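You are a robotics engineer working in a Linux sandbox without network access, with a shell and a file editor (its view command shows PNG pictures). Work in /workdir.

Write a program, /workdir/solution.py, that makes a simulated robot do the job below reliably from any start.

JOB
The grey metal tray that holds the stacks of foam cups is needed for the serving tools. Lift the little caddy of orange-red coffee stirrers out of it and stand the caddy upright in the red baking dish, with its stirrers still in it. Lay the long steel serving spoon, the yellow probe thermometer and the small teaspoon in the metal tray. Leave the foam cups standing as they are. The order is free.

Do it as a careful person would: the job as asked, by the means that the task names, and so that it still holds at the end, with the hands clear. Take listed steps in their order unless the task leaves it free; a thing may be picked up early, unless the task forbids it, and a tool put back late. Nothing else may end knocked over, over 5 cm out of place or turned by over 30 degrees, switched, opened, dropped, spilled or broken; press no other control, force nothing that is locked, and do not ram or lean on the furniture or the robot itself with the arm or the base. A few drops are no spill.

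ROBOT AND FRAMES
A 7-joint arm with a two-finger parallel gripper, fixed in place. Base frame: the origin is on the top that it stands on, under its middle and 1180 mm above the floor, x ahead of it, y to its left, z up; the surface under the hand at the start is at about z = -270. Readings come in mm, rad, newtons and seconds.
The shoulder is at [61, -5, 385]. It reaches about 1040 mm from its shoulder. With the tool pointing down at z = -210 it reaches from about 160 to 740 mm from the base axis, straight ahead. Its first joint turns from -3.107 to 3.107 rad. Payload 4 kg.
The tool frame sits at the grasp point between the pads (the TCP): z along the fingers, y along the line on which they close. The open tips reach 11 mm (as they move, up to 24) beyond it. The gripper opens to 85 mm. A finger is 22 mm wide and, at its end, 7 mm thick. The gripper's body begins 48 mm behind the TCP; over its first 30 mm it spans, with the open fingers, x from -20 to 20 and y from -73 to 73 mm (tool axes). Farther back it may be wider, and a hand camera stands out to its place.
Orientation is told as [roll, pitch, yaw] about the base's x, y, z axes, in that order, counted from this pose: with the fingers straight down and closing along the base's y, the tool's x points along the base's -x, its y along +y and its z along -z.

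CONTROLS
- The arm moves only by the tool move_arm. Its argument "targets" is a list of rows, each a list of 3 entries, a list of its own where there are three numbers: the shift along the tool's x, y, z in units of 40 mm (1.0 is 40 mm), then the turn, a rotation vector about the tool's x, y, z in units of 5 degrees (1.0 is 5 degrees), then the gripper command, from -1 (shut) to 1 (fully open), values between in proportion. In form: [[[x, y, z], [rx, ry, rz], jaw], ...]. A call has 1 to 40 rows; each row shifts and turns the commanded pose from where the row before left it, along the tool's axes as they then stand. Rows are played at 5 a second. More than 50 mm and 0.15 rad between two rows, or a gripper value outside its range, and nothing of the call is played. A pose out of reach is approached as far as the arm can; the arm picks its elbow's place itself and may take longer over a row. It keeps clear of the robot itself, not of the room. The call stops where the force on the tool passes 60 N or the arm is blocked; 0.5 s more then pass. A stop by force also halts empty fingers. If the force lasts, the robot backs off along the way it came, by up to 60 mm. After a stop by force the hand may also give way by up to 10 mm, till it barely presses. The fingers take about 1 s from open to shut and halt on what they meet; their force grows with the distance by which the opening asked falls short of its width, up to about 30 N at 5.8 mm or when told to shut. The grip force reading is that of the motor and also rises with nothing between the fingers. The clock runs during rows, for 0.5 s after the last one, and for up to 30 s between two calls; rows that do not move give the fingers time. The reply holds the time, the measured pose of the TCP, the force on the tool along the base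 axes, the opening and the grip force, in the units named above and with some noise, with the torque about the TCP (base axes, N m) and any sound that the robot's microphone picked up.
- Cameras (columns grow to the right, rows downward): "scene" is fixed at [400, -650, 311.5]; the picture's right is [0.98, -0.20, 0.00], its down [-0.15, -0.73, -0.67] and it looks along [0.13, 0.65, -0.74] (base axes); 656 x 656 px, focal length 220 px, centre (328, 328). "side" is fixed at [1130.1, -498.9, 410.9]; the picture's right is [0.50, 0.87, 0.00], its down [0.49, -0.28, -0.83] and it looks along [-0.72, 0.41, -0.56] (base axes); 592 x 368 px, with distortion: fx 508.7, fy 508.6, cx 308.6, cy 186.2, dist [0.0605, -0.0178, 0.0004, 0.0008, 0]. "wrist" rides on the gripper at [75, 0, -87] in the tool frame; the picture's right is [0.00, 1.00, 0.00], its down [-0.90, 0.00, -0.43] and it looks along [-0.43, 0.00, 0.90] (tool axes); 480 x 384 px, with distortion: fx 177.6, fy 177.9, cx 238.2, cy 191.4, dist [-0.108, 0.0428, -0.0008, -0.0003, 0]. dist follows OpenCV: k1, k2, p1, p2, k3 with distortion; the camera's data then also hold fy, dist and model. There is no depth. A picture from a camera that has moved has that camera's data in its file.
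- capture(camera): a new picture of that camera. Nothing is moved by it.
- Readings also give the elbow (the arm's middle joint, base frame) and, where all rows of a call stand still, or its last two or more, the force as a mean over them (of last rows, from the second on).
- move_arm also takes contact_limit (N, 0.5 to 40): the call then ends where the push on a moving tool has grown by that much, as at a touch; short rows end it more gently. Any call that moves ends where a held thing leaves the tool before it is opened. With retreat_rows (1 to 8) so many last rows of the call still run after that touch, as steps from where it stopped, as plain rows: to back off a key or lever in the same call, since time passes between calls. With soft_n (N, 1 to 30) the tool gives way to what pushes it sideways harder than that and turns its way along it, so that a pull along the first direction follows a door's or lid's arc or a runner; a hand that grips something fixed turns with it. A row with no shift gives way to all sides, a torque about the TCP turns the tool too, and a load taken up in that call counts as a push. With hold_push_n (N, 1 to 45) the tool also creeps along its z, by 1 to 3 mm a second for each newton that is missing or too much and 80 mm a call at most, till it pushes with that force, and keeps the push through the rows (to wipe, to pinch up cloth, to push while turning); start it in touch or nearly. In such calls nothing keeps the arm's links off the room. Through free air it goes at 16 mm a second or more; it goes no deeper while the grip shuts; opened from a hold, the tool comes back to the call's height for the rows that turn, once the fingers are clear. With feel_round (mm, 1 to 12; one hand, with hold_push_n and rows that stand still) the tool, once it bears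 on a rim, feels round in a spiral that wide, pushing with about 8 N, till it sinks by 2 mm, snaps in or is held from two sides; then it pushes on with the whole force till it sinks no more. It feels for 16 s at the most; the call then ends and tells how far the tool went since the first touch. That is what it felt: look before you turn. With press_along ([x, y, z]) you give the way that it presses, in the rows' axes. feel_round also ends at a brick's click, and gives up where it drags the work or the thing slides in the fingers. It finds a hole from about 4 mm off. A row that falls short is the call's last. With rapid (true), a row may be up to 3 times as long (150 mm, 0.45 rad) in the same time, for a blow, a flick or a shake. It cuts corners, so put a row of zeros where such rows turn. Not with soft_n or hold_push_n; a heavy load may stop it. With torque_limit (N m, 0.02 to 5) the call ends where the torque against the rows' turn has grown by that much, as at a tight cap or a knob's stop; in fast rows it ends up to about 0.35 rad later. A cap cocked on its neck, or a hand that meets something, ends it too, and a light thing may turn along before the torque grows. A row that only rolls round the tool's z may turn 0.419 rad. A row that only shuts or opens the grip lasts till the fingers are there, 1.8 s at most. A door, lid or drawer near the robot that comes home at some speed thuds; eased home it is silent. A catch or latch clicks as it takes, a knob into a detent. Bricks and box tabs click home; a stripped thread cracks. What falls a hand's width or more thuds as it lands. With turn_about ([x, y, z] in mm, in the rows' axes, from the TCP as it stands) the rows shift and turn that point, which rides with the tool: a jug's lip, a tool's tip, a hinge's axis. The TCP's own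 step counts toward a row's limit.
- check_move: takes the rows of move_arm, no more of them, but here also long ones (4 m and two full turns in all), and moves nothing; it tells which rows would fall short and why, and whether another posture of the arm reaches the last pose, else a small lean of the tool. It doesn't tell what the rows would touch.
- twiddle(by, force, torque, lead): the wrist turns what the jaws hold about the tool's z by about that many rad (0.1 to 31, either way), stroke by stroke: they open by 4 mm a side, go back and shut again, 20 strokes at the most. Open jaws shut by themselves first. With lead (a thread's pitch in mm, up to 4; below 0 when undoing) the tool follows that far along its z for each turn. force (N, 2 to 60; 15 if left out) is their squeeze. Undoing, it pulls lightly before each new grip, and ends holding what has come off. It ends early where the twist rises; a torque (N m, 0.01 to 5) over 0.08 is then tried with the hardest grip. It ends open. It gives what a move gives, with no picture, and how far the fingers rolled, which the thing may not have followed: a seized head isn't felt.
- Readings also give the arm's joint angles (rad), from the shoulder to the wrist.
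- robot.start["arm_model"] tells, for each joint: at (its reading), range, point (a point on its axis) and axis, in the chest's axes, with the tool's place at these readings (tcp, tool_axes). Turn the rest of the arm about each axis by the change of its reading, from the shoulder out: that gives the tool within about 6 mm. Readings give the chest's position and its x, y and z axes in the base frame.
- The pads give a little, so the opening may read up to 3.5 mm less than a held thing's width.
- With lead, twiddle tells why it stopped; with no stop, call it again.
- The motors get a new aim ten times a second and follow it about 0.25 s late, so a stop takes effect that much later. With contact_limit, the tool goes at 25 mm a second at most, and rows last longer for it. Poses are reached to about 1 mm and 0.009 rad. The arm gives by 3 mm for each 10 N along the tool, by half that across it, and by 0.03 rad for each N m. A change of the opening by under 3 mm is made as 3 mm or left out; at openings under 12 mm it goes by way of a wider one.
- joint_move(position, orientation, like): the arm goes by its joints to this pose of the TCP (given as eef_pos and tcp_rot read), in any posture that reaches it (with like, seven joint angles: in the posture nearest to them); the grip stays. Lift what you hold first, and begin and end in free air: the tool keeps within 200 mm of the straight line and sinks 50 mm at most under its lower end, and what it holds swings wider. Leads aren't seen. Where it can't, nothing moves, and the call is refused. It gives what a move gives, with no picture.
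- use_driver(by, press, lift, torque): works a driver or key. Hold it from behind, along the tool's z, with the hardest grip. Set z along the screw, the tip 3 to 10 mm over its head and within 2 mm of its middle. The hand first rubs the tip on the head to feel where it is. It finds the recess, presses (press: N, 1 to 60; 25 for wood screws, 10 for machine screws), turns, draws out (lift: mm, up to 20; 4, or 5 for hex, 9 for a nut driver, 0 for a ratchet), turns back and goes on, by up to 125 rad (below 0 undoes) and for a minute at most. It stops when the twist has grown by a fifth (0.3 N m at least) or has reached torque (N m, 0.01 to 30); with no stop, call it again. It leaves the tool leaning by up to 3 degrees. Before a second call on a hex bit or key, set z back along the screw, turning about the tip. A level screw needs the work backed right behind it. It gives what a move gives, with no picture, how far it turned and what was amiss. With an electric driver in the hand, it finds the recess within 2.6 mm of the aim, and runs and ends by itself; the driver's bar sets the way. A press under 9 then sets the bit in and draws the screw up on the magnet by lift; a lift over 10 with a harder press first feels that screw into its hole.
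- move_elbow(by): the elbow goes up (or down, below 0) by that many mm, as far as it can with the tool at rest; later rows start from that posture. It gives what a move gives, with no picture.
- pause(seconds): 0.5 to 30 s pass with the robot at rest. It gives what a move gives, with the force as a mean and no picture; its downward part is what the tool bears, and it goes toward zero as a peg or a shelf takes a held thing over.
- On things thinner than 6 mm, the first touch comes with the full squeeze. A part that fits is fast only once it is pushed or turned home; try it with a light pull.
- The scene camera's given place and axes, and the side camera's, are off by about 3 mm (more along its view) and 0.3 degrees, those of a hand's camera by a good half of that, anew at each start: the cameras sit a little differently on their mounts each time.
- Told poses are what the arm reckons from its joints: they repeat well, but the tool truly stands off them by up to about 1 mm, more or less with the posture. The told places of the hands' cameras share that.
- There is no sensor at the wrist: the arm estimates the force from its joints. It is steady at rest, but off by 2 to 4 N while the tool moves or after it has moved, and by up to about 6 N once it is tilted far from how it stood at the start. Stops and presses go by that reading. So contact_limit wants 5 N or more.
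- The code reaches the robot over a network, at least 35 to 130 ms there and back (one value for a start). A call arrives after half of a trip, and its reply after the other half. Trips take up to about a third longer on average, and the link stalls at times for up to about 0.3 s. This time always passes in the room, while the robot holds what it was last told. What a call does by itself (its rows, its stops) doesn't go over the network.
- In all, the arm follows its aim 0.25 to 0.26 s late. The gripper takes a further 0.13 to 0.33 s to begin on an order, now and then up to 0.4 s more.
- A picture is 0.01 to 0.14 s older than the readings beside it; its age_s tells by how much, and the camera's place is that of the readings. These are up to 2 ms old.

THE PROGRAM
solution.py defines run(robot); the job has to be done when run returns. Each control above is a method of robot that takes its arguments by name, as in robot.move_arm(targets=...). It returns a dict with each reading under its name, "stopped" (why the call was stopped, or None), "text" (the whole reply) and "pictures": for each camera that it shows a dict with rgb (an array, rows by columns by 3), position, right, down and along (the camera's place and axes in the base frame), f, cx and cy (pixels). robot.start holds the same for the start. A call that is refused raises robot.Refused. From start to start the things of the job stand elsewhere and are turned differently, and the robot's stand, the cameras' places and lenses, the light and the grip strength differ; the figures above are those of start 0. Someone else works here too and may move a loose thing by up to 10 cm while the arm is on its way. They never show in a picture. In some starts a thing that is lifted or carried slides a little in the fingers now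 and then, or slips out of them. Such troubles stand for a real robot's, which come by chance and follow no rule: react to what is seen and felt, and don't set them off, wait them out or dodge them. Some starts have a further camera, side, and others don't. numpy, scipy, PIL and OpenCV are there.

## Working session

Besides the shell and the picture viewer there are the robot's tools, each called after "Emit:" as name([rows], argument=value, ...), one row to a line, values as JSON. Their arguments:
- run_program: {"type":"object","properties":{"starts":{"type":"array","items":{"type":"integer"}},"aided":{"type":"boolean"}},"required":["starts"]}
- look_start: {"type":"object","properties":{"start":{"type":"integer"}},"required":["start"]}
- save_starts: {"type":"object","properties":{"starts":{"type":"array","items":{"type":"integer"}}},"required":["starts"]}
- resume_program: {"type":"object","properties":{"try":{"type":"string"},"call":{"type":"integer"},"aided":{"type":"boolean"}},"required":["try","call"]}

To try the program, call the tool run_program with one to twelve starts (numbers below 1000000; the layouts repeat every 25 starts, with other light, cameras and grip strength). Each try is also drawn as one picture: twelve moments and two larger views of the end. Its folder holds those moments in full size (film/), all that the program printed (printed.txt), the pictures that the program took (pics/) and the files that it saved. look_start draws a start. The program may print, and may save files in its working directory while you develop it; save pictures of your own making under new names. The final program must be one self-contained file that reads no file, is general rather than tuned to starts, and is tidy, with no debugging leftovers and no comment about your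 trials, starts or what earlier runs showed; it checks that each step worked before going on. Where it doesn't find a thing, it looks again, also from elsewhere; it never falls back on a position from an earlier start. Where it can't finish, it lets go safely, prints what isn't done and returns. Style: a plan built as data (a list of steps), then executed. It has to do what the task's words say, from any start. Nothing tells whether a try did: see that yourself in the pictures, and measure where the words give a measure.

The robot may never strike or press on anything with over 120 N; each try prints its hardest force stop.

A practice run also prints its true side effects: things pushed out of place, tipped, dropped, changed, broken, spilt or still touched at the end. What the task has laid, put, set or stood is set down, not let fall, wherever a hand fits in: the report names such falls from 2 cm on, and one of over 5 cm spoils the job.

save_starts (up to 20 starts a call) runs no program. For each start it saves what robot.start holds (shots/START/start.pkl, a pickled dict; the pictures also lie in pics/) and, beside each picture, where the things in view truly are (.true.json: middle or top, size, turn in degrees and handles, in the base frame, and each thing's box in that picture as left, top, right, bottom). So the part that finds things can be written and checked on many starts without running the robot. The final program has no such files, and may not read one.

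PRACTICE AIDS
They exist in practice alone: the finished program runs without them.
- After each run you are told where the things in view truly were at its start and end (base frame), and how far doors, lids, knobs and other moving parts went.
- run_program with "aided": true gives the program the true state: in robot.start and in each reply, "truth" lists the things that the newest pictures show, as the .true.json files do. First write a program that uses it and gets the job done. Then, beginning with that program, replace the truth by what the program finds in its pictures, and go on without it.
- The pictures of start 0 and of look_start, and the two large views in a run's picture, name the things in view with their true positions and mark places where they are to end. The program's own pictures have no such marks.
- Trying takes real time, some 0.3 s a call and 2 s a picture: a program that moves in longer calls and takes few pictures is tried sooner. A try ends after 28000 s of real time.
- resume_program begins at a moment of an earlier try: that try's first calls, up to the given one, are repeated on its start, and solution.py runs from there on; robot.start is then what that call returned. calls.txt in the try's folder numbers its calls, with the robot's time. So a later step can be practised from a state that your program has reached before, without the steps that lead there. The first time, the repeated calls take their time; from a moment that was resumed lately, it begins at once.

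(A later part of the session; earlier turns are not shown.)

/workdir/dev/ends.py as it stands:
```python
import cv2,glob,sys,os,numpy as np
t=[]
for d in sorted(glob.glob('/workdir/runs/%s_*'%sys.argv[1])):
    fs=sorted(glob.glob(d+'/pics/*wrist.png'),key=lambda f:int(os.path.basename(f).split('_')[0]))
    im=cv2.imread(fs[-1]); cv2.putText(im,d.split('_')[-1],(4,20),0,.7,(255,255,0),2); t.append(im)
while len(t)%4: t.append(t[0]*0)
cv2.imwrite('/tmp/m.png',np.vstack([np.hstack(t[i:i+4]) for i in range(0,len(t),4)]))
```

```bash
cd /workdir && cat dev/a_geom.py dev/b_things.py
```

```text
"""Move the stirrer caddy from the cup tray into the baking dish and lay three utensils in the tray.

Lengths are in mm and angles in rad. A place is (x, y, yaw) on the counter, in the base frame.
A pose is (x, y, z, heading, lean, roll) of the TCP: heading is the way that the hand's camera side
faces, lean tips the fingers toward that side, and roll tips them along the line on which they close.
"""
import itertools
from collections import Counter
from dataclasses import dataclass
from functools import lru_cache

import cv2
import numpy as np
from scipy.ndimage import distance_transform_edt, gaussian_filter1d
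from scipy.spatial.transform import Rotation

UP = np.array([0., 0., 1., 0., 0., 0.])


class Trouble(Exception):
    """A step did not go as planned."""


class NoWay(Trouble):
    """The hand has no clear way to a pose."""


class NotFound(Trouble):
    """A thing shows nowhere on the counter."""


# ---------------------------------------------------------------- geometry

def wrap(angle):
    return (angle + np.pi) % (2 * np.pi) - np.pi


def ramp(value, low, high):
    return np.clip((value - low) / (high - low), 0, 1)


def unit(angle):
    return np.stack([np.cos(angle), np.sin(angle)], -1)


def combos(*ranges):
    return np.array(list(itertools.product(*ranges)), float)


def turned(xy, angle):
    c, s = np.cos(angle), np.sin(angle)
    return np.stack([c * xy[..., 0] - s * xy[..., 1], s * xy[..., 0] + c * xy[..., 1]], -1)


def placed(place, points, level=0.):
    """Rows (x, y, z, ...) given in a thing's frame, as they lie with the thing at one or many places."""
    place = np.asarray(place, float)[..., None, :]
    out = np.array(np.broadcast_to(points, place.shape[:-2] + points.shape))
    out[..., :2] = turned(points[:, :2], place[..., 2]) + place[..., :2]
    out[..., 2] += level
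    return out


def compose(place, inner):
    """The place of something that stands at `inner` in the frame of `place`."""
    place, inner = np.asarray(place, float), np.asarray(inner, float)
    xy = place[..., :2] + turned(inner[..., :2], place[..., 2])
    return np.concatenate([xy, place[..., 2:] + inner[..., 2:]], -1)


def relative(place, xy):
    return turned(xy - place[:2], -place[2])


def tool_axes(pose):
    return Rotation.from_euler("ZYX", pose[..., 3:] * [1, -1, 1]).as_matrix() * [1, -1, -1]


def beads(start, end, radius):
    """Balls (x, y, z, radius) that fill a rod."""
    count = int(np.ceil(np.linalg.norm(np.subtract(end, start)) / (1.2 * radius))) + 1
    return np.column_stack([np.linspace(start, end, count), np.full(count, float(radius))])


def block(x, y, half_x, half_y, top, bottom=-50., corner=0., margin=3., yaw=0.):
    """An upright obstacle with rounded corners, and the margin to keep from it."""
    return np.array([[x, y, yaw, half_x, half_y, corner, bottom, top, margin]], float)


def walls(half_x, half_y, thick, top):
    return np.vstack([block(s * (half_x - thick / 2), 0, thick / 2, half_y, top, margin=1) for s in (-1, 1)]
                     + [block(0, s * (half_y - thick / 2), half_x, thick / 2, top, margin=1) for s in (-1, 1)])


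def blocks_at(place, blocks):
    return np.column_stack([compose(place, blocks[:, :3]), blocks[:, 3:]])


def gap(balls, blocks, level):
    """The least room, beyond the margins, between each set of balls and the blocks."""
    x, y, z, radius = np.moveaxis(balls.astype(np.float32), -1, 0)
    least = np.full(x.shape, 1e4, np.float32)
    for bx, by, yaw, half_x, half_y, corner, bottom, top, margin in blocks.astype(np.float32):
        c, s = np.cos(yaw), np.sin(yaw)
        u = np.abs(c * (x - bx) + s * (y - by)) - (half_x - corner)
        v = np.abs(c * (y - by) - s * (x - bx)) - (half_y - corner)
        flat = np.hypot(np.maximum(u, 0), np.maximum(v, 0)) + np.minimum(np.maximum(u, v), 0) - corner
        high = np.maximum(z - np.float32(level + top), np.float32(level + bottom) - z)
        room = np.hypot(np.maximum(flat, 0), np.maximum(high, 0)) + np.minimum(np.maximum(flat, high), 0)
        least = np.minimum(least, room - margin)
    return (least - radius).min(-1)


# ---------------------------------------------------------------- the hand

FULL_OPEN = 85.
CAMERA_AT = np.array([75., 0., -87.])


def tip_reach(opening):
    """How far the fingertips reach beyond the TCP; they swing forward as they shut."""
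    return np.sqrt(57.15 ** 2 - (opening / 2 - 5) ** 2) - 32.3


@lru_cache(maxsize=None)
def hand_balls(opening):
    tip, half = tip_reach(opening), opening / 2
    parts = [beads((0, -12, -76), (0, 12, -76), 31), beads((0, 0, -110), (0, 0, -310), 42),
             beads((45, 0, -110), (76, 0, -99), 29), beads((60, -24, -149), (60, 24, -149), 27),
             beads((-38, 0, -95), (-38, 0, -112), 26)]
    for side in (-1, 1):
        knuckle = (0, side * (half + 14), tip - 54)
        parts += [beads((x, side * (half + 3.5), tip - 4), (x, side * (half + 5), tip - 36), 5) for x in (-6.5, 6.5)]
        parts += [beads((0, side * (half + 9), tip - 42), knuckle, 13), beads(knuckle, (0, side * 54, -84), 17),
                  beads((0, side * (half + 3), tip - 54), (0, side * 20, -72), 18)]
    return np.vstack(parts)


def carried(poses, balls):
    """Balls given in the tool's frame, as they lie at each of the poses."""
    centres = poses[:, None, :3] + balls[:, :3] @ tool_axes(poses).transpose(0, 2, 1)
    return np.concatenate([centres, np.broadcast_to(balls[:, 3:], centres.shape[:2] + (1,))], -1)


# ---------------------------------------------------------------- the things

def outline(points, depth=10., side=0, hole=False, closed=True, spacing=6.):
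    """Probes (x, y, z, outward x, outward y, depth, side) along a counter-clockwise line.

    depth is how far the thing's colour goes on inside the line. With side 1 a probe counts only where
    the wall under it faces the camera, with -1 only where it does not.
    """
    points = np.column_stack([points, np.broadcast_to(depth, len(points))]).astype(float)
    if closed:
        points = np.vstack([points, points[:1]])
    run = np.r_[0, np.cumsum(np.linalg.norm(np.diff(points[:, :2], axis=0), axis=1))]
    knots = np.linspace(0, run[-1], max(2, round(run[-1] / spacing)) + 1)
    line = np.column_stack([np.interp(knots, run, column) for column in points.T])
    middle, step = (line[1:] + line[:-1]) / 2, np.diff(line[:, :2], axis=0)
    outward = step[:, ::-1] * [1, -1] / np.linalg.norm(step, axis=1)[:, None] * (-1 if hole else 1)
    return np.column_stack([middle[:, :3], outward, middle[:, 3], np.full(len(middle), side)])


def rounded(half_x, half_y, corner, z, x=0., y=0.):
    quarters = [(1, 1), (-1, 1), (-1, -1), (1, -1)]
    ring = np.vstack([np.multiply(sign, (half_x - corner, half_y - corner))
                      + corner * unit((k + np.linspace(0, 1, 5)) * np.pi / 2) for k, sign in enumerate(quarters)])
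    return np.column_stack([ring + (x, y), np.full(len(ring), z)])


def split(probes, key):
    return [probes[key(probes) == value] for value in np.unique(key(probes))]


def spoon_marks(kind, profile, neck, spacing):
    """The marks of a spoon's handle and bowl, from rows of (x, half width, height), widened by their blur."""
    profile = np.array(profile, float)
    ring = np.vstack([profile * [1, -1, 1], profile[::-1]])
    probes = outline(ring, depth=np.minimum(np.abs(ring[:, 1]), 3 + 0.12 * np.abs(ring[:, 1])), spacing=spacing)
    probes[:, :2] += 3 * probes[:, 3:5]
    probes[:, 5] += 3
    return tuple((kind, part) for part in split(probes, lambda p: 2 * (p[:, 0] > neck) + (p[:, 1] > 0)))


@dataclass(frozen=True)
class Grip:
    """Where a thing may be taken, in its own frame."""
    at: tuple          # choices of the spot along its x, the best first
    across: float      # the heading of the hand; half a turn more will also do
    width: float
    opening: float
    tips: float        # height of the fingertips over the thing's foot
    lean: float
    roll: float


@dataclass(frozen=True, eq=False)
class Thing:
    name: str
    marks: tuple       # the parts that show it: a kind of shade, and probes along its border
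    blur: float        # how coarsely it may be looked for
    faint: float       # the least score of a glimpse of it
    sure: float        # the least score of a full sight of it
    blocks: np.ndarray
    balls: np.ndarray = None
    grips: tuple = ()
    sag: float = 6.    # how far it may slide down in the fingers
    floor: tuple = None  # of a container: half length, half width and height
    rim: float = None

    @property
    def radius(self):
        return max(np.hypot(probes[:, 0], probes[:, 1]).max() for _, probes in self.marks)

    def apart(self, places, other):
        """How far the thing has to move between two places."""
        step = places - other
        return np.hypot(step[..., 0], step[..., 1]) + np.abs(wrap(step[..., 2])) * self.radius / 2


CUP_STACKS = [(-84, -145, 357), (1, -135, 291), (86, -135, 209)]

TRAY = Thing(
    "metal tray",
    tuple(("grey", probes) for probes in split(outline(rounded(135, 210, 14, 28), depth=7, side=-1, spacing=10),
                                               lambda probes: np.abs(probes[:, 3]) > 0.7)),
    blur=12, faint=0.05, sure=0.16, floor=(120, 195, 3), rim=30,
    blocks=np.vstack([walls(135, 210, 12, 30), block(0, 220, 52, 12, 51), block(0, -220, 52, 12, 51)]
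                     + [block(x, y, 40, 40, top, corner=40, margin=10) for x, y, top in CUP_STACKS]))

DISH = Thing(
    "baking dish",
    (("red", np.vstack([outline(rounded(125, 85, 30, 59), side=-1, spacing=10),
                        outline(rounded(114, 74, 24, 3), side=1, spacing=10)])),),
    blur=12, faint=0.075, sure=0.3, floor=(100, 62, 5), rim=58,
    blocks=np.vstack([walls(125, 85, 14, 58), block(137, 0, 13, 33, 56, 42), block(-137, 0, 13, 33, 56, 42)]))

CADDY = Thing(
    "stirrer caddy",
    (("orange", outline([(-29, -14, 46), (-29, -31, 72), (29, -31, 72), (29, -14, 46)], depth=4,
                        closed=False, spacing=4)),
     ("steel", np.vstack([outline([(33, -16, 45), (33, 16, 45), (-33, 16, 45), (-33, -16, 45)], depth=1.2,
                                  closed=False, hole=True, spacing=4),
                          outline([(35, -18, 45), (35, 18, 45), (-35, 18, 45), (-35, -18, 45)], depth=1.2,
                                  closed=False, side=-1, spacing=4)]))),
    blur=5, faint=0.035, sure=0.27, sag=18,
    blocks=np.vstack([block(0, 0, 35, 18, 46), block(0, -23, 30, 10, 74, margin=0)]),
    balls=np.vstack([beads((-26, y, z), (26, y, z), 11) for y, z in [(-9, 11), (9, 11), (9, 36), (-9, 36), (-24, 62)]]),
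    grips=(Grip((0,), np.pi / 2, 70, FULL_OPEN, 22, 0.6, 0), Grip((0,), 0, 36, FULL_OPEN, 25, 0.6, 0)))

SERVING_SPOON = Thing(
    "serving spoon",
    spoon_marks("busy", [(-134, 4, 3), (-128, 8, 3), (-80, 7.5, 5), (0, 5.5, 14), (50, 5, 20), (58, 14, 20),
                         (70, 24, 20), (88, 28.5, 19), (106, 26, 18), (122, 17, 17), (134, 3, 16)], 52, 6),
    blur=7, faint=0.055, sure=0.35,
    blocks=np.vstack([block(-41, 0, 93, 8, 21), block(93, 0, 41, 29, 22, corner=24)]),
    balls=np.vstack([beads((-127, 0, 7), (50, 0, 14), 8), beads((64, 0, 12), (123, 0, 12), 12)]
                    + [beads((78, y, 12), (106, y, 12), 12) for y in (-16, 16)]),
    grips=(Grip((15, -10, -35), 0, 11, 38, 1, 0.9, 0.26), Grip((15, 30, -20, -60), 0, 11, 28, 1, 0.9, 0.26)))

THERMOMETER = Thing(
    "probe thermometer",
    (("yellow", np.vstack([outline(rounded(50, 19, 6, 19, 60), depth=5, side=-1, spacing=5),
                           outline(rounded(50, 19, 6, 1, 60), depth=5, side=1, spacing=5)])),
     ("yellow", np.vstack([outline(rounded(22.5, 10, 1, 20, 50.5), depth=4, hole=True, spacing=5),
                           outline(rounded(8, 8, 8, 26, 90), depth=4, hole=True, spacing=3)]))),
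    blur=6, faint=0.085, sure=0.45,
    blocks=np.vstack([block(60, 0, 50, 19, 20), block(90, 0, 9, 9, 33, corner=9, margin=6), block(-50, 0, 60, 2, 12)]),
    balls=np.vstack([beads((-106, 0, 10), (10, 0, 10), 5), beads((90, 0, 24), (90, 0, 24), 9)]
                    + [beads((19, y, 10), (101, y, 10), 10) for y in (-10, 10)]),
    grips=(Grip((48, 30), 0, 38, 62, 1.5, 0.9, 0.2), Grip((48, 66, 26, 84), 0, 38, 54, 1.5, 0.9, 0.2)))

TEASPOON = Thing(
    "teaspoon",
    spoon_marks("busy", [(-70, 2.5, 2), (-66, 4.5, 2), (-40, 4.2, 3), (0, 3.2, 9), (21, 2.8, 13), (26, 7, 13),
                         (33, 12.5, 13), (44, 14.5, 12), (55, 13, 11), (64, 8, 11), (70, 2, 10)], 22, 3.5),
    blur=5, faint=0.035, sure=0.45,
    blocks=np.vstack([block(-24, 0, 46, 5, 14), block(46, 0, 24, 15, 14, corner=12)]),
    balls=np.vstack([beads((-66, 0, 5), (22, 0, 9), 5), beads((36, 0, 12), (58, 0, 12), 13)]),
    grips=(Grip((0, -12), 0, 6.4, 30, 1, 0.9, 0.22), Grip((0, -20, -40), 0, 6.4, 22, 1, 0.9, 0.22)))

WOODEN_SPOON = Thing(
    "wooden spoon",
    spoon_marks("brown", [(-149, 5, 7), (66, 5.5, 7), (76, 14, 7), (92, 20, 7), (109, 22, 7), (126, 20, 7),
                          (141, 13, 7), (149, 3, 7)], 68, 8),
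    blur=8, faint=0.2, sure=0.4,
    blocks=np.vstack([block(-40, 0, 109, 6, 14), block(109, 0, 40, 22, 14, corner=20)]))

STEEL_SPOONS = (SERVING_SPOON, TEASPOON)
UTENSILS = (SERVING_SPOON, THERMOMETER, TEASPOON)
LOOSE_THINGS = (CADDY, THERMOMETER, WOODEN_SPOON, SERVING_SPOON, TEASPOON)

TILE = 108
COUNTER_DEPTH = 583.   # from the joint at the foot of the bar's wall to the front edge
STRIP_HEIGHT = 160.    # of the wooden strip on that wall
BAR = np.vstack([block(-192, 0, 200, 4000, 272, margin=6), block(-180, 0, 200, 4000, 272, 140),
                 block(-202, 0, 200, 4000, 475, margin=6)])
STAND = np.vstack([block(14, 45, 108, 176, 102, 45), block(0, 0, 115, 115, 50, corner=115),
                   block(-45, 170, 42, 42, 1200, corner=42), block(60, 0, 50, 50, 330, corner=50)])
```

```bash
cd /workdir && cat dev/d_plan.py dev/e_robot.py
```

```text
# ---------------------------------------------------------------- planning

SHOULDER = np.array([60., 0., 385.])
UPPER_ARM, FOREARM, HAND = 421., 314.5, 309.5
POLE_TURN = 2.0   # of the first joint, where the upper arm meets the pole of the stand
COUNTER = block(0, 0, 4000, 4000, 0, bottom=-500, margin=-2)
ANY_CUPS = block(0, 0, 4000, 4000, max(top for _, _, top in CUP_STACKS), margin=20)


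def bearing(points):
    return np.arctan2(points[..., 1] - SHOULDER[1], points[..., 0] - SHOULDER[0])


def untwisted(poses, twist=0.):
    """The same poses, with headings counted so that the wrist's twist is nearest to the given one."""
    poses = np.array(poses, float)
    poses[..., 3] = bearing(poses) + twist + wrap(poses[..., 3] - bearing(poses) - twist)
    return poses


def hand_at(place, height, inner):
    """Poses given in the frame of a thing, as they lie with the thing at a place and height."""
    x, y, heading = np.moveaxis(compose(place, inner[..., [0, 1, 3]]), -1, 0)
    parts = np.broadcast_arrays(x, y, height + inner[..., 2], heading, inner[..., 4], inner[..., 5])
    return untwisted(np.stack(parts, -1))


def between(start, end, step, turn):
    count = max(np.linalg.norm((end - start)[:3]) / step, np.linalg.norm((end - start)[3:]) / turn, 1)
    return np.linspace(start, end, int(np.ceil(count)) + 1)


def posture(poses):
    """With the elbow up and the fingers in the plane of the arm: how far each pose lies inside the arm's
    reach, its joint angles, and balls that fill the forearm."""
    axes = tool_axes(poses)
    along = axes[..., 2]
    wrist = poses[:, :3] - HAND * along
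    span = np.linalg.norm(wrist - SHOULDER, axis=1)
    way = (wrist - SHOULDER) / span[:, None]
    apart = np.maximum(np.linalg.norm(np.cross(way, along), axis=1), 1e-9)
    normal = np.cross(way, along) / apart[:, None]
    rise = np.arccos(np.clip((UPPER_ARM ** 2 + span ** 2 - FOREARM ** 2) / (2 * UPPER_ARM * span), -1, 1))[:, None]
    upper = way * np.cos(rise) + np.cross(way, normal) * np.sin(rise)
    elbow = SHOULDER + UPPER_ARM * upper

    def angle(start, end, about):
        return np.arctan2((np.cross(start, end) * about).sum(1), (start * end).sum(1))

    facing = bearing(wrist)
    left = np.column_stack([unit(facing + np.pi / 2), 0 * facing])
    turn = facing + wrap(2 * (bearing(elbow) - facing)) / 2
    hinge = np.column_stack([unit(turn + np.pi / 2), 0 * turn])
    bend, twist = angle(wrist - elbow, along, normal), poses[:, 3] - facing
    twist += wrap(angle(-axes[..., 1], normal, along) - twist)
    joints = np.column_stack([turn, angle(UP[:3], upper, hinge), angle(normal, hinge, upper),
                              angle(upper, wrist - elbow, normal), 0 * turn, bend, twist])
    slack = np.min([727 - span, span - 255, 300 * (apart - 0.08), 100 * (1.2 - np.abs(angle(left, normal, way))),
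                    200 * (1.95 - np.abs(bend)), 100 * (2.8 - np.abs(twist)),
                    200 * (2.3 - np.abs(facing)), 200 * (POLE_TURN - turn)], 0)
    centres = np.linspace(wrist, elbow, 7, axis=1)
    return slack, joints, np.concatenate([centres, np.full(centres.shape[:2] + (1,), 52.)], -1)


def sway(start, end):
    """How far the TCP leaves the straight line while the joints go from one posture to another."""
    joints = np.array([start, np.add(start, end) / 2, end])
    axes, places = Rotation.identity(), 0
    for length, angles in zip((UPPER_ARM, FOREARM, HAND), np.split(joints[:, :6] * [1, 1, -1, 1, -1, 1], 3, 1)):
        axes = axes * Rotation.from_euler("ZY", angles)
        places = places + axes.apply((0, 0, length))
    return np.linalg.norm(places[1] - (places[0] + places[2]) / 2)


def hops(start, end):
    """Poses that lead from one pose to another, so close together that the joints can take the hand along."""
    for count in range(len(between(start, end, 120, 0.55)), len(between(start, end, 20, 0.1)) + 1):
        poses = np.linspace(start, end, count)
        joints = posture(poses)[1]
        if max(map(sway, joints, joints[1:])) < 6:
            break
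    return poses[1:]


def room(scene, poses, balls, blocks):
    """The room that the forearm and the balls on the tool have at each pose."""
    return gap(np.concatenate([carried(poses, balls), posture(poses)[2]], 1), blocks, scene.level)


def room_above(scene, poses, balls, blocks):
    """The least room on the way straight down to each pose: the blocks count as reaching that much lower."""
    return room(scene, poses, balls, blocks - [0, 0, 0, 0, 0, 0, 70, 0, 0])


def hazards(scene, *without):
    return np.vstack([scene.obstacles(*without), COUNTER if TRAY in scene.places else ANY_CUPS])


def strain(margin, wanted):
    """A cost that is nil for a margin as wide as wanted, and infinite for none."""
    return np.where(margin < 0, np.inf, np.maximum(wanted - margin, 0) ** 2 / wanted)


def effort(poses):
    slack, joints, _ = posture(poses)
    return strain(slack, 30) + 2 * joints[:, 6] ** 2 + 6 * joints[:, 2] ** 2


def tip_drop(poses, opening):
    """How far the lowest corner of the fingertips lies under the TCP."""
    return np.abs(tool_axes(poses)[..., 2, :]) @ [11, opening / 2 + 7, tip_reach(opening)]


def tips_at(poses, opening, width):
    """Poses moved so that the fingertips, not the TCP, stand at the given spots while they shut."""
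    poses = poses.copy()
    poses[:, :2] -= tool_axes(poses)[:, :2, 2] * (tip_reach(width) - 6)
    poses[:, 2] += np.maximum(tip_drop(poses, opening), tip_drop(poses, width))
    return poses


@dataclass(frozen=True)
class Hold:
    thing: Thing
    grip: Grip
    inner: np.ndarray   # the hand's pose in the thing's frame

    @property
    def balls(self):
        """The hand and the thing, both as it was taken and as it hangs after a slide, in the tool's frame."""
        own = np.vstack([self.thing.balls, self.thing.balls - self.thing.sag * UP[:4]])
        centres = (own[:, :3] - self.inner[:3]) @ tool_axes(self.inner)
        return np.vstack([hand_balls(self.grip.width), np.column_stack([centres, own[:, 3]])])

    @property
    def release(self):
        return min(self.grip.width + 14, FULL_OPEN)

    def place(self, pose):
        """Where the thing is when the hand is at a pose."""
        yaw = pose[3] - self.inner[3]
        return np.r_[pose[:2] - turned(self.inner[:2], yaw), wrap(yaw)]


def holds_of(scene, thing, place):
    """The ways to take a thing that lies at a place, with their costs, the best first."""
    found = []
    others, own = scene.obstacles(thing), np.vstack([blocks_at(place, thing.blocks), COUNTER])
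    for rank, grip in enumerate(thing.grips):
        leans = np.arange(-grip.lean, grip.lean + 0.01, 0.1)
        rolls = np.unique(np.linspace(-grip.roll, grip.roll, 7))
        spot, flip, lean, roll = combos(range(len(grip.at)), (0, 1), leans, rolls).T
        inner = tips_at(np.column_stack([np.take(grip.at, spot.astype(int)), 0 * spot, 0 * spot + grip.tips,
                                         grip.across + np.pi * flip, lean, roll]), grip.opening, grip.width)
        poses = hand_at(place, scene.foot(thing), inner)
        costs = (effort(poses) + effort(poses + 70 * UP) + 60 * rank + 5 * spot + 8 * flip
                 + np.where(lean > 0, 40, 120) * lean ** 2 + 900 * roll ** 2)
        usable = np.isfinite(costs)
        if usable.any():
            inner, poses, costs, balls = inner[usable], poses[usable], costs[usable], hand_balls(grip.opening)
            free = room_above(scene, poses, balls, others)
            costs += 3 * strain(free, 15) + strain(room(scene, poses, balls, own), 1)
            found += [(cost, Hold(thing, grip, pose)) for cost, pose in zip(costs, inner) if np.isfinite(cost)]
    return sorted(found, key=lambda item: item[0])


def goals_in(scene, thing, container):
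    """The places where a thing has room on a container's floor, and their costs."""
    half_x, half_y, floor = container.floor
    if thing in UTENSILS:
        yaws = np.radians([side + turn for side in (-90, 90) for turn in (-40, -18, -12, -6, 0, 6, 12, 18, 40)])
        spots = combos(np.arange(-100, 101, 8), np.arange(-40, 141, 6), yaws)
        costs = 0.2 * thing.radius * np.abs(np.cos(spots[:, 2])) - 0.08 * np.abs(spots[:, 0])
    else:
        spots = combos((-30, -15, 0, 15, 30), (-10, 0, 10), np.radians(np.arange(0, 360, 15)))
        costs = 0.3 * np.abs(spots[:, 0]) + 0.8 * np.abs(spots[:, 1]) + 5 * np.abs(np.sin(spots[:, 2]))
    inside = (np.abs(placed(spots, thing.balls)[..., :2]) < (half_x, half_y)).all((1, 2))
    places, costs = compose(scene.places[container], spots[inside]), costs[inside]
    free = gap(placed(places, thing.balls, scene.level + floor), scene.obstacles(thing), scene.level)
    costs = costs + 4 * strain(free, 22)
    return places[np.isfinite(costs)], costs[np.isfinite(costs)]


def plan_transfer(scene, holds, container):
    """Of the holds and of all places in the container, the best pair: the hold and the pose to let go at."""
    if not holds:
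        return None
    thing = holds[0][1].thing
    places, place_costs = goals_in(scene, thing, container)
    best, tried = (np.inf, None), set()
    for hold_cost, hold in holds:
        kind = (hold.grip, *np.round(hold.inner[3:5], 2))
        if kind in tried or not len(places) or hold_cost + place_costs.min() >= best[0]:
            continue
        tried.add(kind)
        level_hand = hold.inner * [1, 0, 1, 1, 1, 0] if hold.inner[5] else hold.inner
        poses = hand_at(places, scene.level + container.floor[2], level_hand)
        swing = np.abs(poses[:, 3] - hand_at(scene.places[thing], 0, hold.inner)[3])
        costs = hold_cost + place_costs + effort(poses) + effort(poses + 70 * UP) + 4 * swing
        for batch in np.array_split(np.argsort(costs), len(costs) // 100 + 1):
            if costs[batch[0]] >= best[0]:
                break
            free = room_above(scene, poses[batch], hand_balls(hold.release), scene.obstacles(thing))
            totals = costs[batch] + 3 * strain(free, 20)
            if totals.min() < best[0]:
                best = (totals.min(), (hold, poses[batch[totals.argmin()]]))
    return best[1]


def plan_pull(scene, thing):
    """How to draw a far thing nearer with the shut fingertips: the pose behind it and the pose at the end."""
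    place, grip = scene.places[thing], thing.grips[0]
    spot = compose(place, (grip.at[-1], 0, 0))
    across = place[2] + np.copysign(np.pi / 2, np.sin(bearing(spot) - place[2]))
    turn, lean, beyond, way = combos(np.arange(-0.6, 0.61, 0.15), np.arange(0.2, 1.11, 0.1),
                                     grip.width / 2 + np.arange(16, 70, 6), (-0.4, 0, 0.4)).T
    hooks = untwisted(tips_at(np.column_stack([spot[:2] + beyond[:, None] * unit(across), 0 * lean + scene.level + 3,
                                               across + turn, lean, 0 * lean]), 0, 0))
    shifts = np.column_stack([-unit(across + way), np.zeros((len(way), 4))])
    ends = hooks + shifts * (beyond - grip.width / 2 + 60)[:, None]
    moved = place + shifts[:, :3] * 80
    balls, others = hand_balls(0), scene.obstacles(thing)
    own = blocks_at(place, thing.blocks)
    costs = (effort(hooks) + effort(hooks + 60 * UP) + 30 * (lean ** 2 + turn ** 2) + 0.1 * beyond
             + 20 * np.abs(wrap(across + way - bearing(spot)))
             + strain(room(scene, hooks, balls, own), 5) + strain(room(scene, hooks, balls, COUNTER), 1)
             + strain(np.minimum(*[room_above(scene, poses, balls, others) for poses in (hooks, ends)]), 15)
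             + strain(gap(placed(moved, thing.balls, scene.level), others, scene.level) + 25, 45))
    costs[~scene.on_counter(ends[:, :2], 10)] = np.inf
    if not np.isfinite(costs.min()):
        raise Trouble(f"the {thing.name} is out of reach")
    return hooks[costs.argmin()], ends[costs.argmin()], moved[costs.argmin()]


def plan_look(scene, start, target, height, balls, used=()):
    """A pose from which the hand's camera sees a spot from about that height, away from the used eyes."""
    turn, lean, rise = combos(np.arange(-2.4, 2.5, 0.3), np.arange(0, 0.8, 0.15), (0, 40, 90, 160, 260)).T
    heading, high = bearing(target) + turn, height + rise
    eyes = np.column_stack([target[:2] - unit(heading) * (high * np.tan(lean - 0.08))[:, None], scene.level + high])
    poses = np.column_stack([eyes, heading, lean, 0 * lean])
    poses[:, :3] -= tool_axes(poses) @ CAMERA_AT
    poses, blocks = untwisted(poses), hazards(scene)
    sight = np.linspace(np.r_[target[:2], scene.level], eyes, 12, axis=1)
    sight = np.concatenate([sight, np.broadcast_to(np.linspace(50, 5, 12)[:, None], (len(eyes), 12, 1))], -1)
    costs = (effort(poses) + 2 * strain(room(scene, poses, balls, blocks) - 10, 35) + 150 * lean ** 2 + 0.25 * rise
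             + 4 * np.abs(poses[:, 3] - start[3])
             + np.maximum(-gap(sight, tall(scene.obstacles()), scene.level), 0))
    for eye in used:
        costs += np.maximum(110 - np.linalg.norm(eyes - eye, axis=1), 0)
    return poses[costs.argmin()] if np.isfinite(costs.min()) else None


def plan_route(scene, start, goal, balls, blocks, climb):
    """Waypoints from one pose to another: up, over, straight or by a lane along the counter, and down.

    climb is the cost of each mm of height, against 1 for each mm of the way.
    """
    ends = np.array([start, goal])
    least_room = min(room(scene, ends, balls, blocks).min(), 0) - 1
    least_slack = min(posture(ends)[0].min(), 0) - 3

    def strains(poses):
        reached = strain(posture(poses)[0] - least_slack, 1)
        return reached + strain(room(scene, poses, balls, blocks) - least_room, 30)

    @lru_cache(maxsize=None)
    def length(a, b):
        return np.linalg.norm(np.subtract(b, a) * [1, 1, 1, 60, 60, 60])

    @lru_cache(maxsize=None)
    def toll(a, b):
        return 0.1 * max(length(a, b), 1) * strains(between(np.array(a), np.array(b), 15, 0.1)).mean()

    start, goal = tuple(start), tuple(goal)
    first, last = relative(scene.counter, ends[:, :2])[:, 1]
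    grid = combos(np.arange(90, COUNTER_DEPTH, 45), np.linspace(0, 1, 4), (0, 0.5, 1))
    spots = placed(scene.counter, np.column_stack([grid[:, 0], first + grid[:, 1] * (last - first), 0 * grid[:, 0]]))
    lanes = np.column_stack([spots, ends[0, 3:] + grid[:, 2:] * (ends[1] - ends[0])[3:]])
    ahead = grid[None] - grid[:, None]
    follows = (ahead[..., 0] == 0) & (ahead[..., 1] > 0) & (ahead[..., 2] >= 0)
    routes = []
    for z in np.unique(np.maximum(scene.level + np.array([60, 80, 100, 125, 160, 220, 300, 380, 450, 540]),
                                  ends[:, 2].min())):
        over_start, over_goal = ((*pose[:2], max(z, pose[2]), *pose[3:]) for pose in (start, goal))
        exits = [tuple(over_start + np.r_[shift, 0, 0, 0, 0]) for shift in combos((0, -45, 45), (0, -45, 45))]
        leave = min(exits, key=lambda pose: toll(start, pose) + 2 * length(over_start, pose))
        fixed = climb * z + toll(start, leave) + toll(over_goal, goal) + length(start, leave) + length(over_goal, goal)
        free = np.isfinite(strains(lanes + z * UP))
        vias = [tuple(pose) for pose in lanes + z * UP]
        detours = ([[]] + [[vias[k]] for k in np.flatnonzero(free)]
                   + [[vias[j], vias[k]] for j, k in np.argwhere(follows & free & free[:, None])])
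        for detour in detours:
            stops = [leave, *detour, over_goal]
            routes.append((fixed + sum(map(length, stops, stops[1:])) + 40 * len(detour), stops))
    best = (np.inf, None)
    for cost, stops in sorted(routes):
        if cost >= best[0]:
            break
        for k in (-2, 0, 1)[:len(stops) - 1]:
            cost += toll(stops[k], stops[k + 1]) if cost < best[0] else 0
        if cost < best[0]:
            best = (cost, stops + [goal])
    if best[1] is None:
        raise NoWay("there is no clear way for the hand")
    return np.array(best[1])


# ---------------------------------------------------------------- the robot

class Arm:
    """The robot's controls in terms of poses."""

    def __init__(self, robot):
        self.robot, self.reading = robot, robot.start
        self.asked = FULL_OPEN      # the opening that the fingers are told to have
        self.open_air = -np.inf     # the height from which nothing stands near the hand

    @property
    def opening(self):
        return float(self.reading["opening"])

    @property
    def pose(self):
        axes = Rotation.from_euler("xyz", self.reading["tcp_rot"]).as_matrix() * [-1, -1, 1]
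        angles = Rotation.from_matrix(axes).as_euler("ZYX") * [1, -1, 1]
        joints = self.reading["joint angles"]
        return untwisted(np.r_[self.reading["eef_pos"], angles], joints[4] + joints[6])

    def row(self, shift=(0., 0., 0.), turn=(0., 0., 0.)):
        return [[float(mm) / 40 for mm in shift], [float(np.degrees(rad)) / 5 for rad in turn],
                2 * self.asked / FULL_OPEN - 1]

    def rows(self, start, end, step):
        poses = between(start, end, step, min(0.003 * step + 0.02, 0.13))
        axes = tool_axes(poses)
        shifts = np.einsum("nji,nj->ni", axes[:-1], np.diff(poses[:, :3], axis=0))
        turns = Rotation.from_matrix(axes[:-1].transpose(0, 2, 1) @ axes[1:]).as_rotvec()
        return [self.row(shift, turn) for shift, turn in zip(shifts, turns)]

    def play(self, rows, **limits):
        """Play rows; returns why they were stopped, if they were."""
        for first in range(0, len(rows), 40):
            self.reading = self.robot.move_arm(targets=rows[first:first + 40], **limits)
            if self.reading["stopped"]:
                return self.reading["stopped"]
        return None

    def move(self, pose, step, **limits):
        """Go straight to a pose, by so many mm a row."""
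        return self.play(self.rows(self.pose, pose, step) + [self.row()], **limits)

    def is_at(self, pose, within=5.):
        miss = self.pose - pose
        return np.linalg.norm(miss[:3]) < within and np.abs(wrap(miss[3:])).max() < within / 100

    def follow(self, pose, step):
        """Go straight to a pose, and see that the hand is there."""
        for _ in range(2):
            stopped = self.move(pose, step)
            if stopped or self.is_at(pose, 2.5):
                break
        if stopped or not self.is_at(pose):
            raise Trouble(stopped or "the arm fell short of a pose")

    def hop(self, pose):
        """Go to a pose close by through the joints, which keeps the arm in its planned posture.

        From another posture that would swing the hand about, so low down it then goes straight instead.
        """
        joints = posture(pose[None])[1][0]
        if pose[2] < self.open_air and sway(self.reading["joint angles"], joints) > 10:
            return self.move(pose, 20)
        angles = Rotation.from_matrix(tool_axes(pose) * [-1, 1, -1]).as_euler("xyz")
        try:
            self.reading = self.robot.joint_move(position=pose[:3].tolist(), orientation=angles.tolist(),
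                                                 like=joints.tolist())
        except self.robot.Refused:
            return self.move(pose, 20)
        return self.reading["stopped"]

    def travel(self, path):
        """Go through waypoints in free air."""
        for goal in path:
            for pose in [] if self.is_at(goal, 2) else hops(self.pose, goal):
                stopped = self.hop(pose)
                if stopped:
                    raise Trouble(stopped)
        if not self.is_at(path[-1], 2.5):
            self.follow(path[-1], 10)

    def feel_down(self, pose, expected):
        """Go gently down to a pose till the hand touches. A touch above the expected height is tried twice."""
        touched = self.move(pose, 4, contact_limit=6)
        for _ in range(3):
            height = self.pose[2]
            if not touched or height < expected:
                break
            touched = self.move(pose, 2, contact_limit=6)
            if height - self.pose[2] < 3:
                break
        return bool(touched)

    def set_opening(self, opening):
        self.asked = opening
        self.play([self.row()] * 3)

    def look(self, camera, balls):
        """A new picture, without what the balls on the tool hide."""
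        return View(self.robot.capture(camera=camera)["pictures"][camera], carried(self.pose[None], balls)[0])
```

```bash
cd /workdir && cat dev/f_job.py; ls runs | tail -40; rm -f /tmp/m.png; python3 dev/ends.py 023
```

```text
# ---------------------------------------------------------------- the job

class Job:
    ATTEMPTS, REPEATS = 12, 5                 # for each thing, and with one and the same trouble
    SURVEY_HEIGHT, LOOK_HEIGHT = 510., 280.   # of the hand's camera over the counter
    SWEEPS = ((30, 0, SURVEY_HEIGHT), (170, 115, 400.), (-110, 60, 400.))   # across, along and over the counter

    def __init__(self, robot):
        self.arm, self.scene = Arm(robot), Scene()
        self.hold = None        # how the hand holds a thing, while it does
        self.source = None      # the pose at which it took that thing
        self.doubted = {}       # where things were when a glance from close by last missed them

    # -- moving

    def balls(self):
        return self.hold.balls if self.hold else hand_balls(round(self.arm.asked))

    def go(self, goal):
        """Take the hand, and what it holds, to a pose by a clear way."""
        blocks = hazards(self.scene, self.hold and self.hold.thing)
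        self.arm.travel(plan_route(self.scene, self.arm.pose, goal, self.balls(), blocks, 3 if self.hold else 0.3))

    def rise(self, by):
        self.arm.move(self.arm.pose + 12 * UP, 4)
        self.arm.move(self.arm.pose + (by - 12) * UP, 15)

    # -- looking

    def look(self, camera="wrist"):
        return self.arm.look(camera, self.balls())

    def view_of(self, target, height, used=()):
        """A list with a picture of a spot, or without one where the hand cannot go for it."""
        pose = plan_look(self.scene, self.arm.pose, target, height, self.balls(), [view.place for view in used])
        if pose is None:
            return []
        try:
            self.go(pose)
        except NoWay:
            return []
        return [self.look()]

    def find_counter(self):
        """From high up, find the dish, and by it the counter's height and frame."""
        arm, scene = self.arm, self.scene
        views, high = [self.look("scene")], arm.pose
        high[2] = max(high[2], min(high[2] + 220, 510))
        arm.move(high, 30)
        for heading in np.linspace(high[3], bearing(high), 3):
            arm.travel([np.r_[high[:3], heading, 0, 0]])
            views.append(self.look())
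        scene.find_level(views, high)
        for turn in (0, 0.5, -0.5, -1.1, 0, 1.1):
            aim = scene.places.get(DISH, high)
            way = np.clip(bearing(aim) + turn, -2, 2)
            out = np.clip(np.hypot(*(aim[:2] - SHOULDER[:2])) - 75, 300, 500)
            arm.travel([np.r_[SHOULDER[:2] + out * unit(way), high[2], way, 0, 0]])
            views.append(self.look())
            if scene.find_level(views, high):
                scene.find_counter(views)
                arm.open_air = scene.level + 410
                return views
        raise Trouble(f"the {DISH.name} is not in sight")

    def sweep(self, across, shift, height):
        """Pictures from above, in a row along the part of the counter that the arm can reach."""
        scene = self.scene
        spots = [compose(scene.middle, (across, shift + along, 0)) for along in range(-920, 921, 230)]
        spots = [spot for spot in spots if 240 < np.hypot(*(spot[:2] - SHOULDER[:2])) < 1000
                 and abs(wrap(bearing(spot) - bearing(scene.places[DISH]))) < 1.6 and abs(bearing(spot)) < 1.9]
        if spots and np.hypot(*(spots[0] - self.arm.pose[:3])[:2]) > np.hypot(*(spots[-1] - self.arm.pose[:3])[:2]):
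            spots.reverse()
        return [view for spot in spots for view in self.view_of(spot, height)]

    def survey(self):
        """Find all things. The tray is believed at once only if the caddy is seen in it."""
        scene = self.scene
        views = self.find_counter()
        for row in self.SWEEPS:
            views += self.sweep(*row)
            scene.settle_level(views)
            scene.find_counter(views)
            scene.find_joints(views[1:])
            scene.places, scene.certain = {DISH: scene.places[DISH]}, set()
            if scene.search(TRAY, views) > TRAY.sure:
                scene.search_loose(views[1:], {})
                if CADDY in scene.places and scene.container_of(CADDY) is TRAY:
                    return
        if TRAY not in scene.certain:
            raise NotFound(f"the {TRAY.name} is not in sight")

    def inspect(self, thing):
        """Whether close looks show a thing at or near its supposed place. More looks that agree may be fainter."""
        scene, views = self.scene, []
        for higher, needed, hopeless in ((0, 1, 0), (0, 0.9, 0.4), (110, 0.8, 0.5), (-50, 0.7, 0.6), (0, 0.7, 1)):
            aim = scene.places[thing]
            views += self.view_of(aim, self.LOOK_HEIGHT + higher + 130 * (thing is TRAY), views)
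            clearness = scene.update(thing, views[-2:]) / thing.sure
            if clearness > needed and np.hypot(*(scene.places[thing] - aim)[:2]) < 35:
                scene.certain.add(thing)
                return True
            if clearness < hopeless:
                break
        scene.certain.discard(thing)
        return False

    def locate(self, thing):
        """Find a thing in fresh pictures: near where it was, or else anywhere on the counter."""
        scene = self.scene
        if thing in scene.places and self.inspect(thing):
            return
        for row in self.SWEEPS:
            views, empty = self.sweep(*row), []
            for _ in range(3):
                if thing.floor:
                    scene.search(thing, views, empty)
                else:
                    scene.search_loose(views, {thing: empty})
                if thing not in scene.places:
                    break
                empty.append(scene.places[thing])
                if self.inspect(thing):
                    return
        raise NotFound(f"the {thing.name} is not in sight")

    def glance(self, thing):
        """Whether a thing is still in its place, as seen from where the hand is. A full look overrules a glance."""
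        place = self.scene.places[thing]
        if thing in self.doubted and thing.apart(place, self.doubted[thing]) < 10:
            return True
        if self.scene.still_there(thing, [self.look()] + ([self.look("scene")] if thing.floor else [])):
            return True
        self.doubted[thing] = place
        return False

    def contents_moved(self, container):
        """Whether what already lies in a container is seen elsewhere than it was."""
        others = [thing for thing in self.scene.contents(container) if thing is not self.hold.thing]
        return bool(others) and self.scene.moves_seen(others, [self.look()])

    # -- handling

    def check_grip(self, rolled=False):
        """See that the fingers hold their thing; with rolled, it may have rolled onto a thinner side."""
        width = self.hold.grip.width
        if not (1 if rolled else 0.8 * width - 3) < self.arm.opening < 1.1 * width + 5:
            raise Trouble(f"the fingers do not hold the {self.hold.thing.name}")

    def pick_up(self, hold):
        arm, scene, thing, grip = self.arm, self.scene, hold.thing, hold.grip
        pose = hand_at(scene.places[thing], scene.foot(thing), hold.inner)
        above = pose + (thing.blocks[:, 7].max() + 18 - grip.tips) * UP
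        roomy = room_above(scene, above[None], hand_balls(FULL_OPEN), scene.obstacles(thing))[0] > 3
        arm.set_opening(FULL_OPEN if roomy else grip.opening)   # open fingers hide less of the thing
        self.go(above)
        if not self.glance(thing):
            raise Trouble(f"the {thing.name} does not show where it was")
        arm.set_opening(grip.opening)
        if thing in UTENSILS:
            touch = pose - (pose[2] - scene.foot(thing) - tip_drop(pose, grip.opening)) * UP
            if not arm.feel_down(touch - 20 * UP, touch[2] + 3) or arm.pose[2] > touch[2] + scene.doubt:
                raise Trouble(f"the fingers did not come down beside the {thing.name}")
            pose[2] += scene.touched(arm.pose[2] - touch[2])
            arm.move(pose, 4)
        elif arm.feel_down(pose, pose[2] + 3) and not arm.is_at(pose):
            raise Trouble(f"the fingers did not come down beside the {thing.name}")
        arm.set_opening(0)
        self.hold, self.source = hold, pose
        self.check_grip()
        arm.follow(pose + 40 * UP, 8)
        self.check_grip()

    def put_in(self, container, pose):
        above = (container.rim + 22 - container.floor[2]) * UP
        for _ in range(3):
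            self.go(pose + above)
            self.check_grip(rolled=self.hold.thing in UTENSILS)
            if not self.glance(container):
                self.locate(container)
            elif not self.contents_moved(container):
                self.arm.feel_down(pose - 16 * UP, pose[2] + 5)
                if self.arm.pose[2] < pose[2] + 18:
                    return self.open_hand()
                self.arm.follow(pose + above, 8)
                self.locate(container)
            plan = plan_transfer(self.scene, [(0., self.hold)], container)
            if plan is None:
                break
            pose = plan[1]
        raise Trouble(f"there is no sure place for the {self.hold.thing.name} in the {container.name}")

    def open_hand(self):
        hold, self.hold = self.hold, None
        self.scene.places[hold.thing] = hold.place(self.arm.pose)
        self.arm.set_opening(hold.release)
        self.rise(hold.thing.blocks[:, 7].max() + 25 - hold.grip.tips)

    def pull_nearer(self, thing):
        hook, end, moved = plan_pull(self.scene, thing)
        self.arm.set_opening(0)
        self.go(hook + 45 * UP)
        if not self.arm.feel_down(hook, hook[2] + 3) or self.arm.is_at(hook):
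            self.arm.move(end, 5, contact_limit=12)
            self.scene.places[thing] = moved
            self.arm.move(self.arm.pose + 8 * (hook - end) / np.linalg.norm(hook - end), 4)
        self.rise(50)

    def let_go(self):
        """Leave the hand empty and off the counter; a thing that is still held goes back where it was."""
        if self.hold and self.arm.opening > 1:
            try:
                if self.arm.pose[2] > self.source[2] + 5:
                    self.go(self.source + 25 * UP)
            except Trouble as trouble:
                print(f"setting the {self.hold.thing.name} down here: {trouble}")
            self.arm.feel_down(np.r_[self.arm.pose[:2], self.source[2] - 16, self.arm.pose[3:]], self.source[2] + 5)
        if self.hold:
            self.open_hand()
        elif self.arm.pose[2] < self.scene.level + 70:
            self.rise(50)

    def is_in(self, thing, container):
        self.locate(thing)
        if self.scene.container_of(thing) is container and not self.glance(container):
            self.locate(container)
        return self.scene.container_of(thing) is container

    def carry(self, thing, container):
        scene = self.scene
        plan = plan_transfer(scene, holds_of(scene, thing, scene.places[thing]), container)
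        if plan:
            self.pick_up(plan[0])
            self.put_in(container, plan[1])
        elif thing in UTENSILS and len(goals_in(scene, thing, container)[0]):
            self.pull_nearer(thing)
        else:
            raise Trouble(f"the hand has no room to bring the {thing.name} into the {container.name}")

    def transfer(self, thing, container):
        """Bring a thing into a container, and see that it is there. A trouble that repeats calls for a look round."""
        troubles = Counter()
        for attempts_left in range(self.ATTEMPTS, -1, -1):
            try:
                if self.is_in(thing, container):
                    return
                if attempts_left:
                    self.carry(thing, container)
            except Trouble as trouble:
                print(f"{thing.name}: {trouble}")
                self.let_go()
                troubles[str(trouble)] += 1
                if isinstance(trouble, NotFound) or troubles[str(trouble)] >= self.REPEATS:
                    break
                if troubles[str(trouble)] == 2:
                    self.scene.moves_seen(list(self.scene.places), self.sweep(*self.SWEEPS[0]))
        raise Trouble(f"the {thing.name} is not in the {container.name}")

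    def withdraw(self):
        self.arm.set_opening(FULL_OPEN)
        self.view_of(self.scene.places[DISH], self.SURVEY_HEIGHT)


TRANSFERS = [
    ("stand the stirrer caddy in the baking dish", Job.transfer, (CADDY, DISH)),
    ("lay the serving spoon in the tray", Job.transfer, (SERVING_SPOON, TRAY)),
    ("lay the thermometer in the tray", Job.transfer, (THERMOMETER, TRAY)),
    ("lay the teaspoon in the tray", Job.transfer, (TEASPOON, TRAY)),
]

PLAN = [
    ("find the things on the counter", Job.survey, ()),
    *TRANSFERS,
    *TRANSFERS,   # a second round sees that all still holds, and mends what does not
    ("take the hand clear", Job.withdraw, ()),
]


def run(robot):
    job, undone = Job(robot), {what: "not begun" for what, _, _ in PLAN}
    for what, step, arguments in PLAN:
        try:
            step(job, *arguments)
            undone.pop(what, None)
        except Trouble as trouble:
            undone[what] = trouble
            if step is Job.survey:
                break
    print("\n".join(f"Not done: {what} ({why})" for what, why in undone.items()) or "The job is done.")
017_start257
018_start257
019_start257
020_start257
021_start257
022_start303
022_start329
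022_start355
022_start381
022_start408
022_start434
022_start461
022_start487
022_start515
022_start542
022_start568
022_start595
023_start622
023_start648
023_start674
023_start696
023_start701
023_start735
023_start763
023_start789
023_start819
023_start832
023_start866
023_start877
024_start866
025_start866
026_start866
027_start866
028_start866
029_start866
030_start866
031_start866
032_start866
033_start866
034_start866
```

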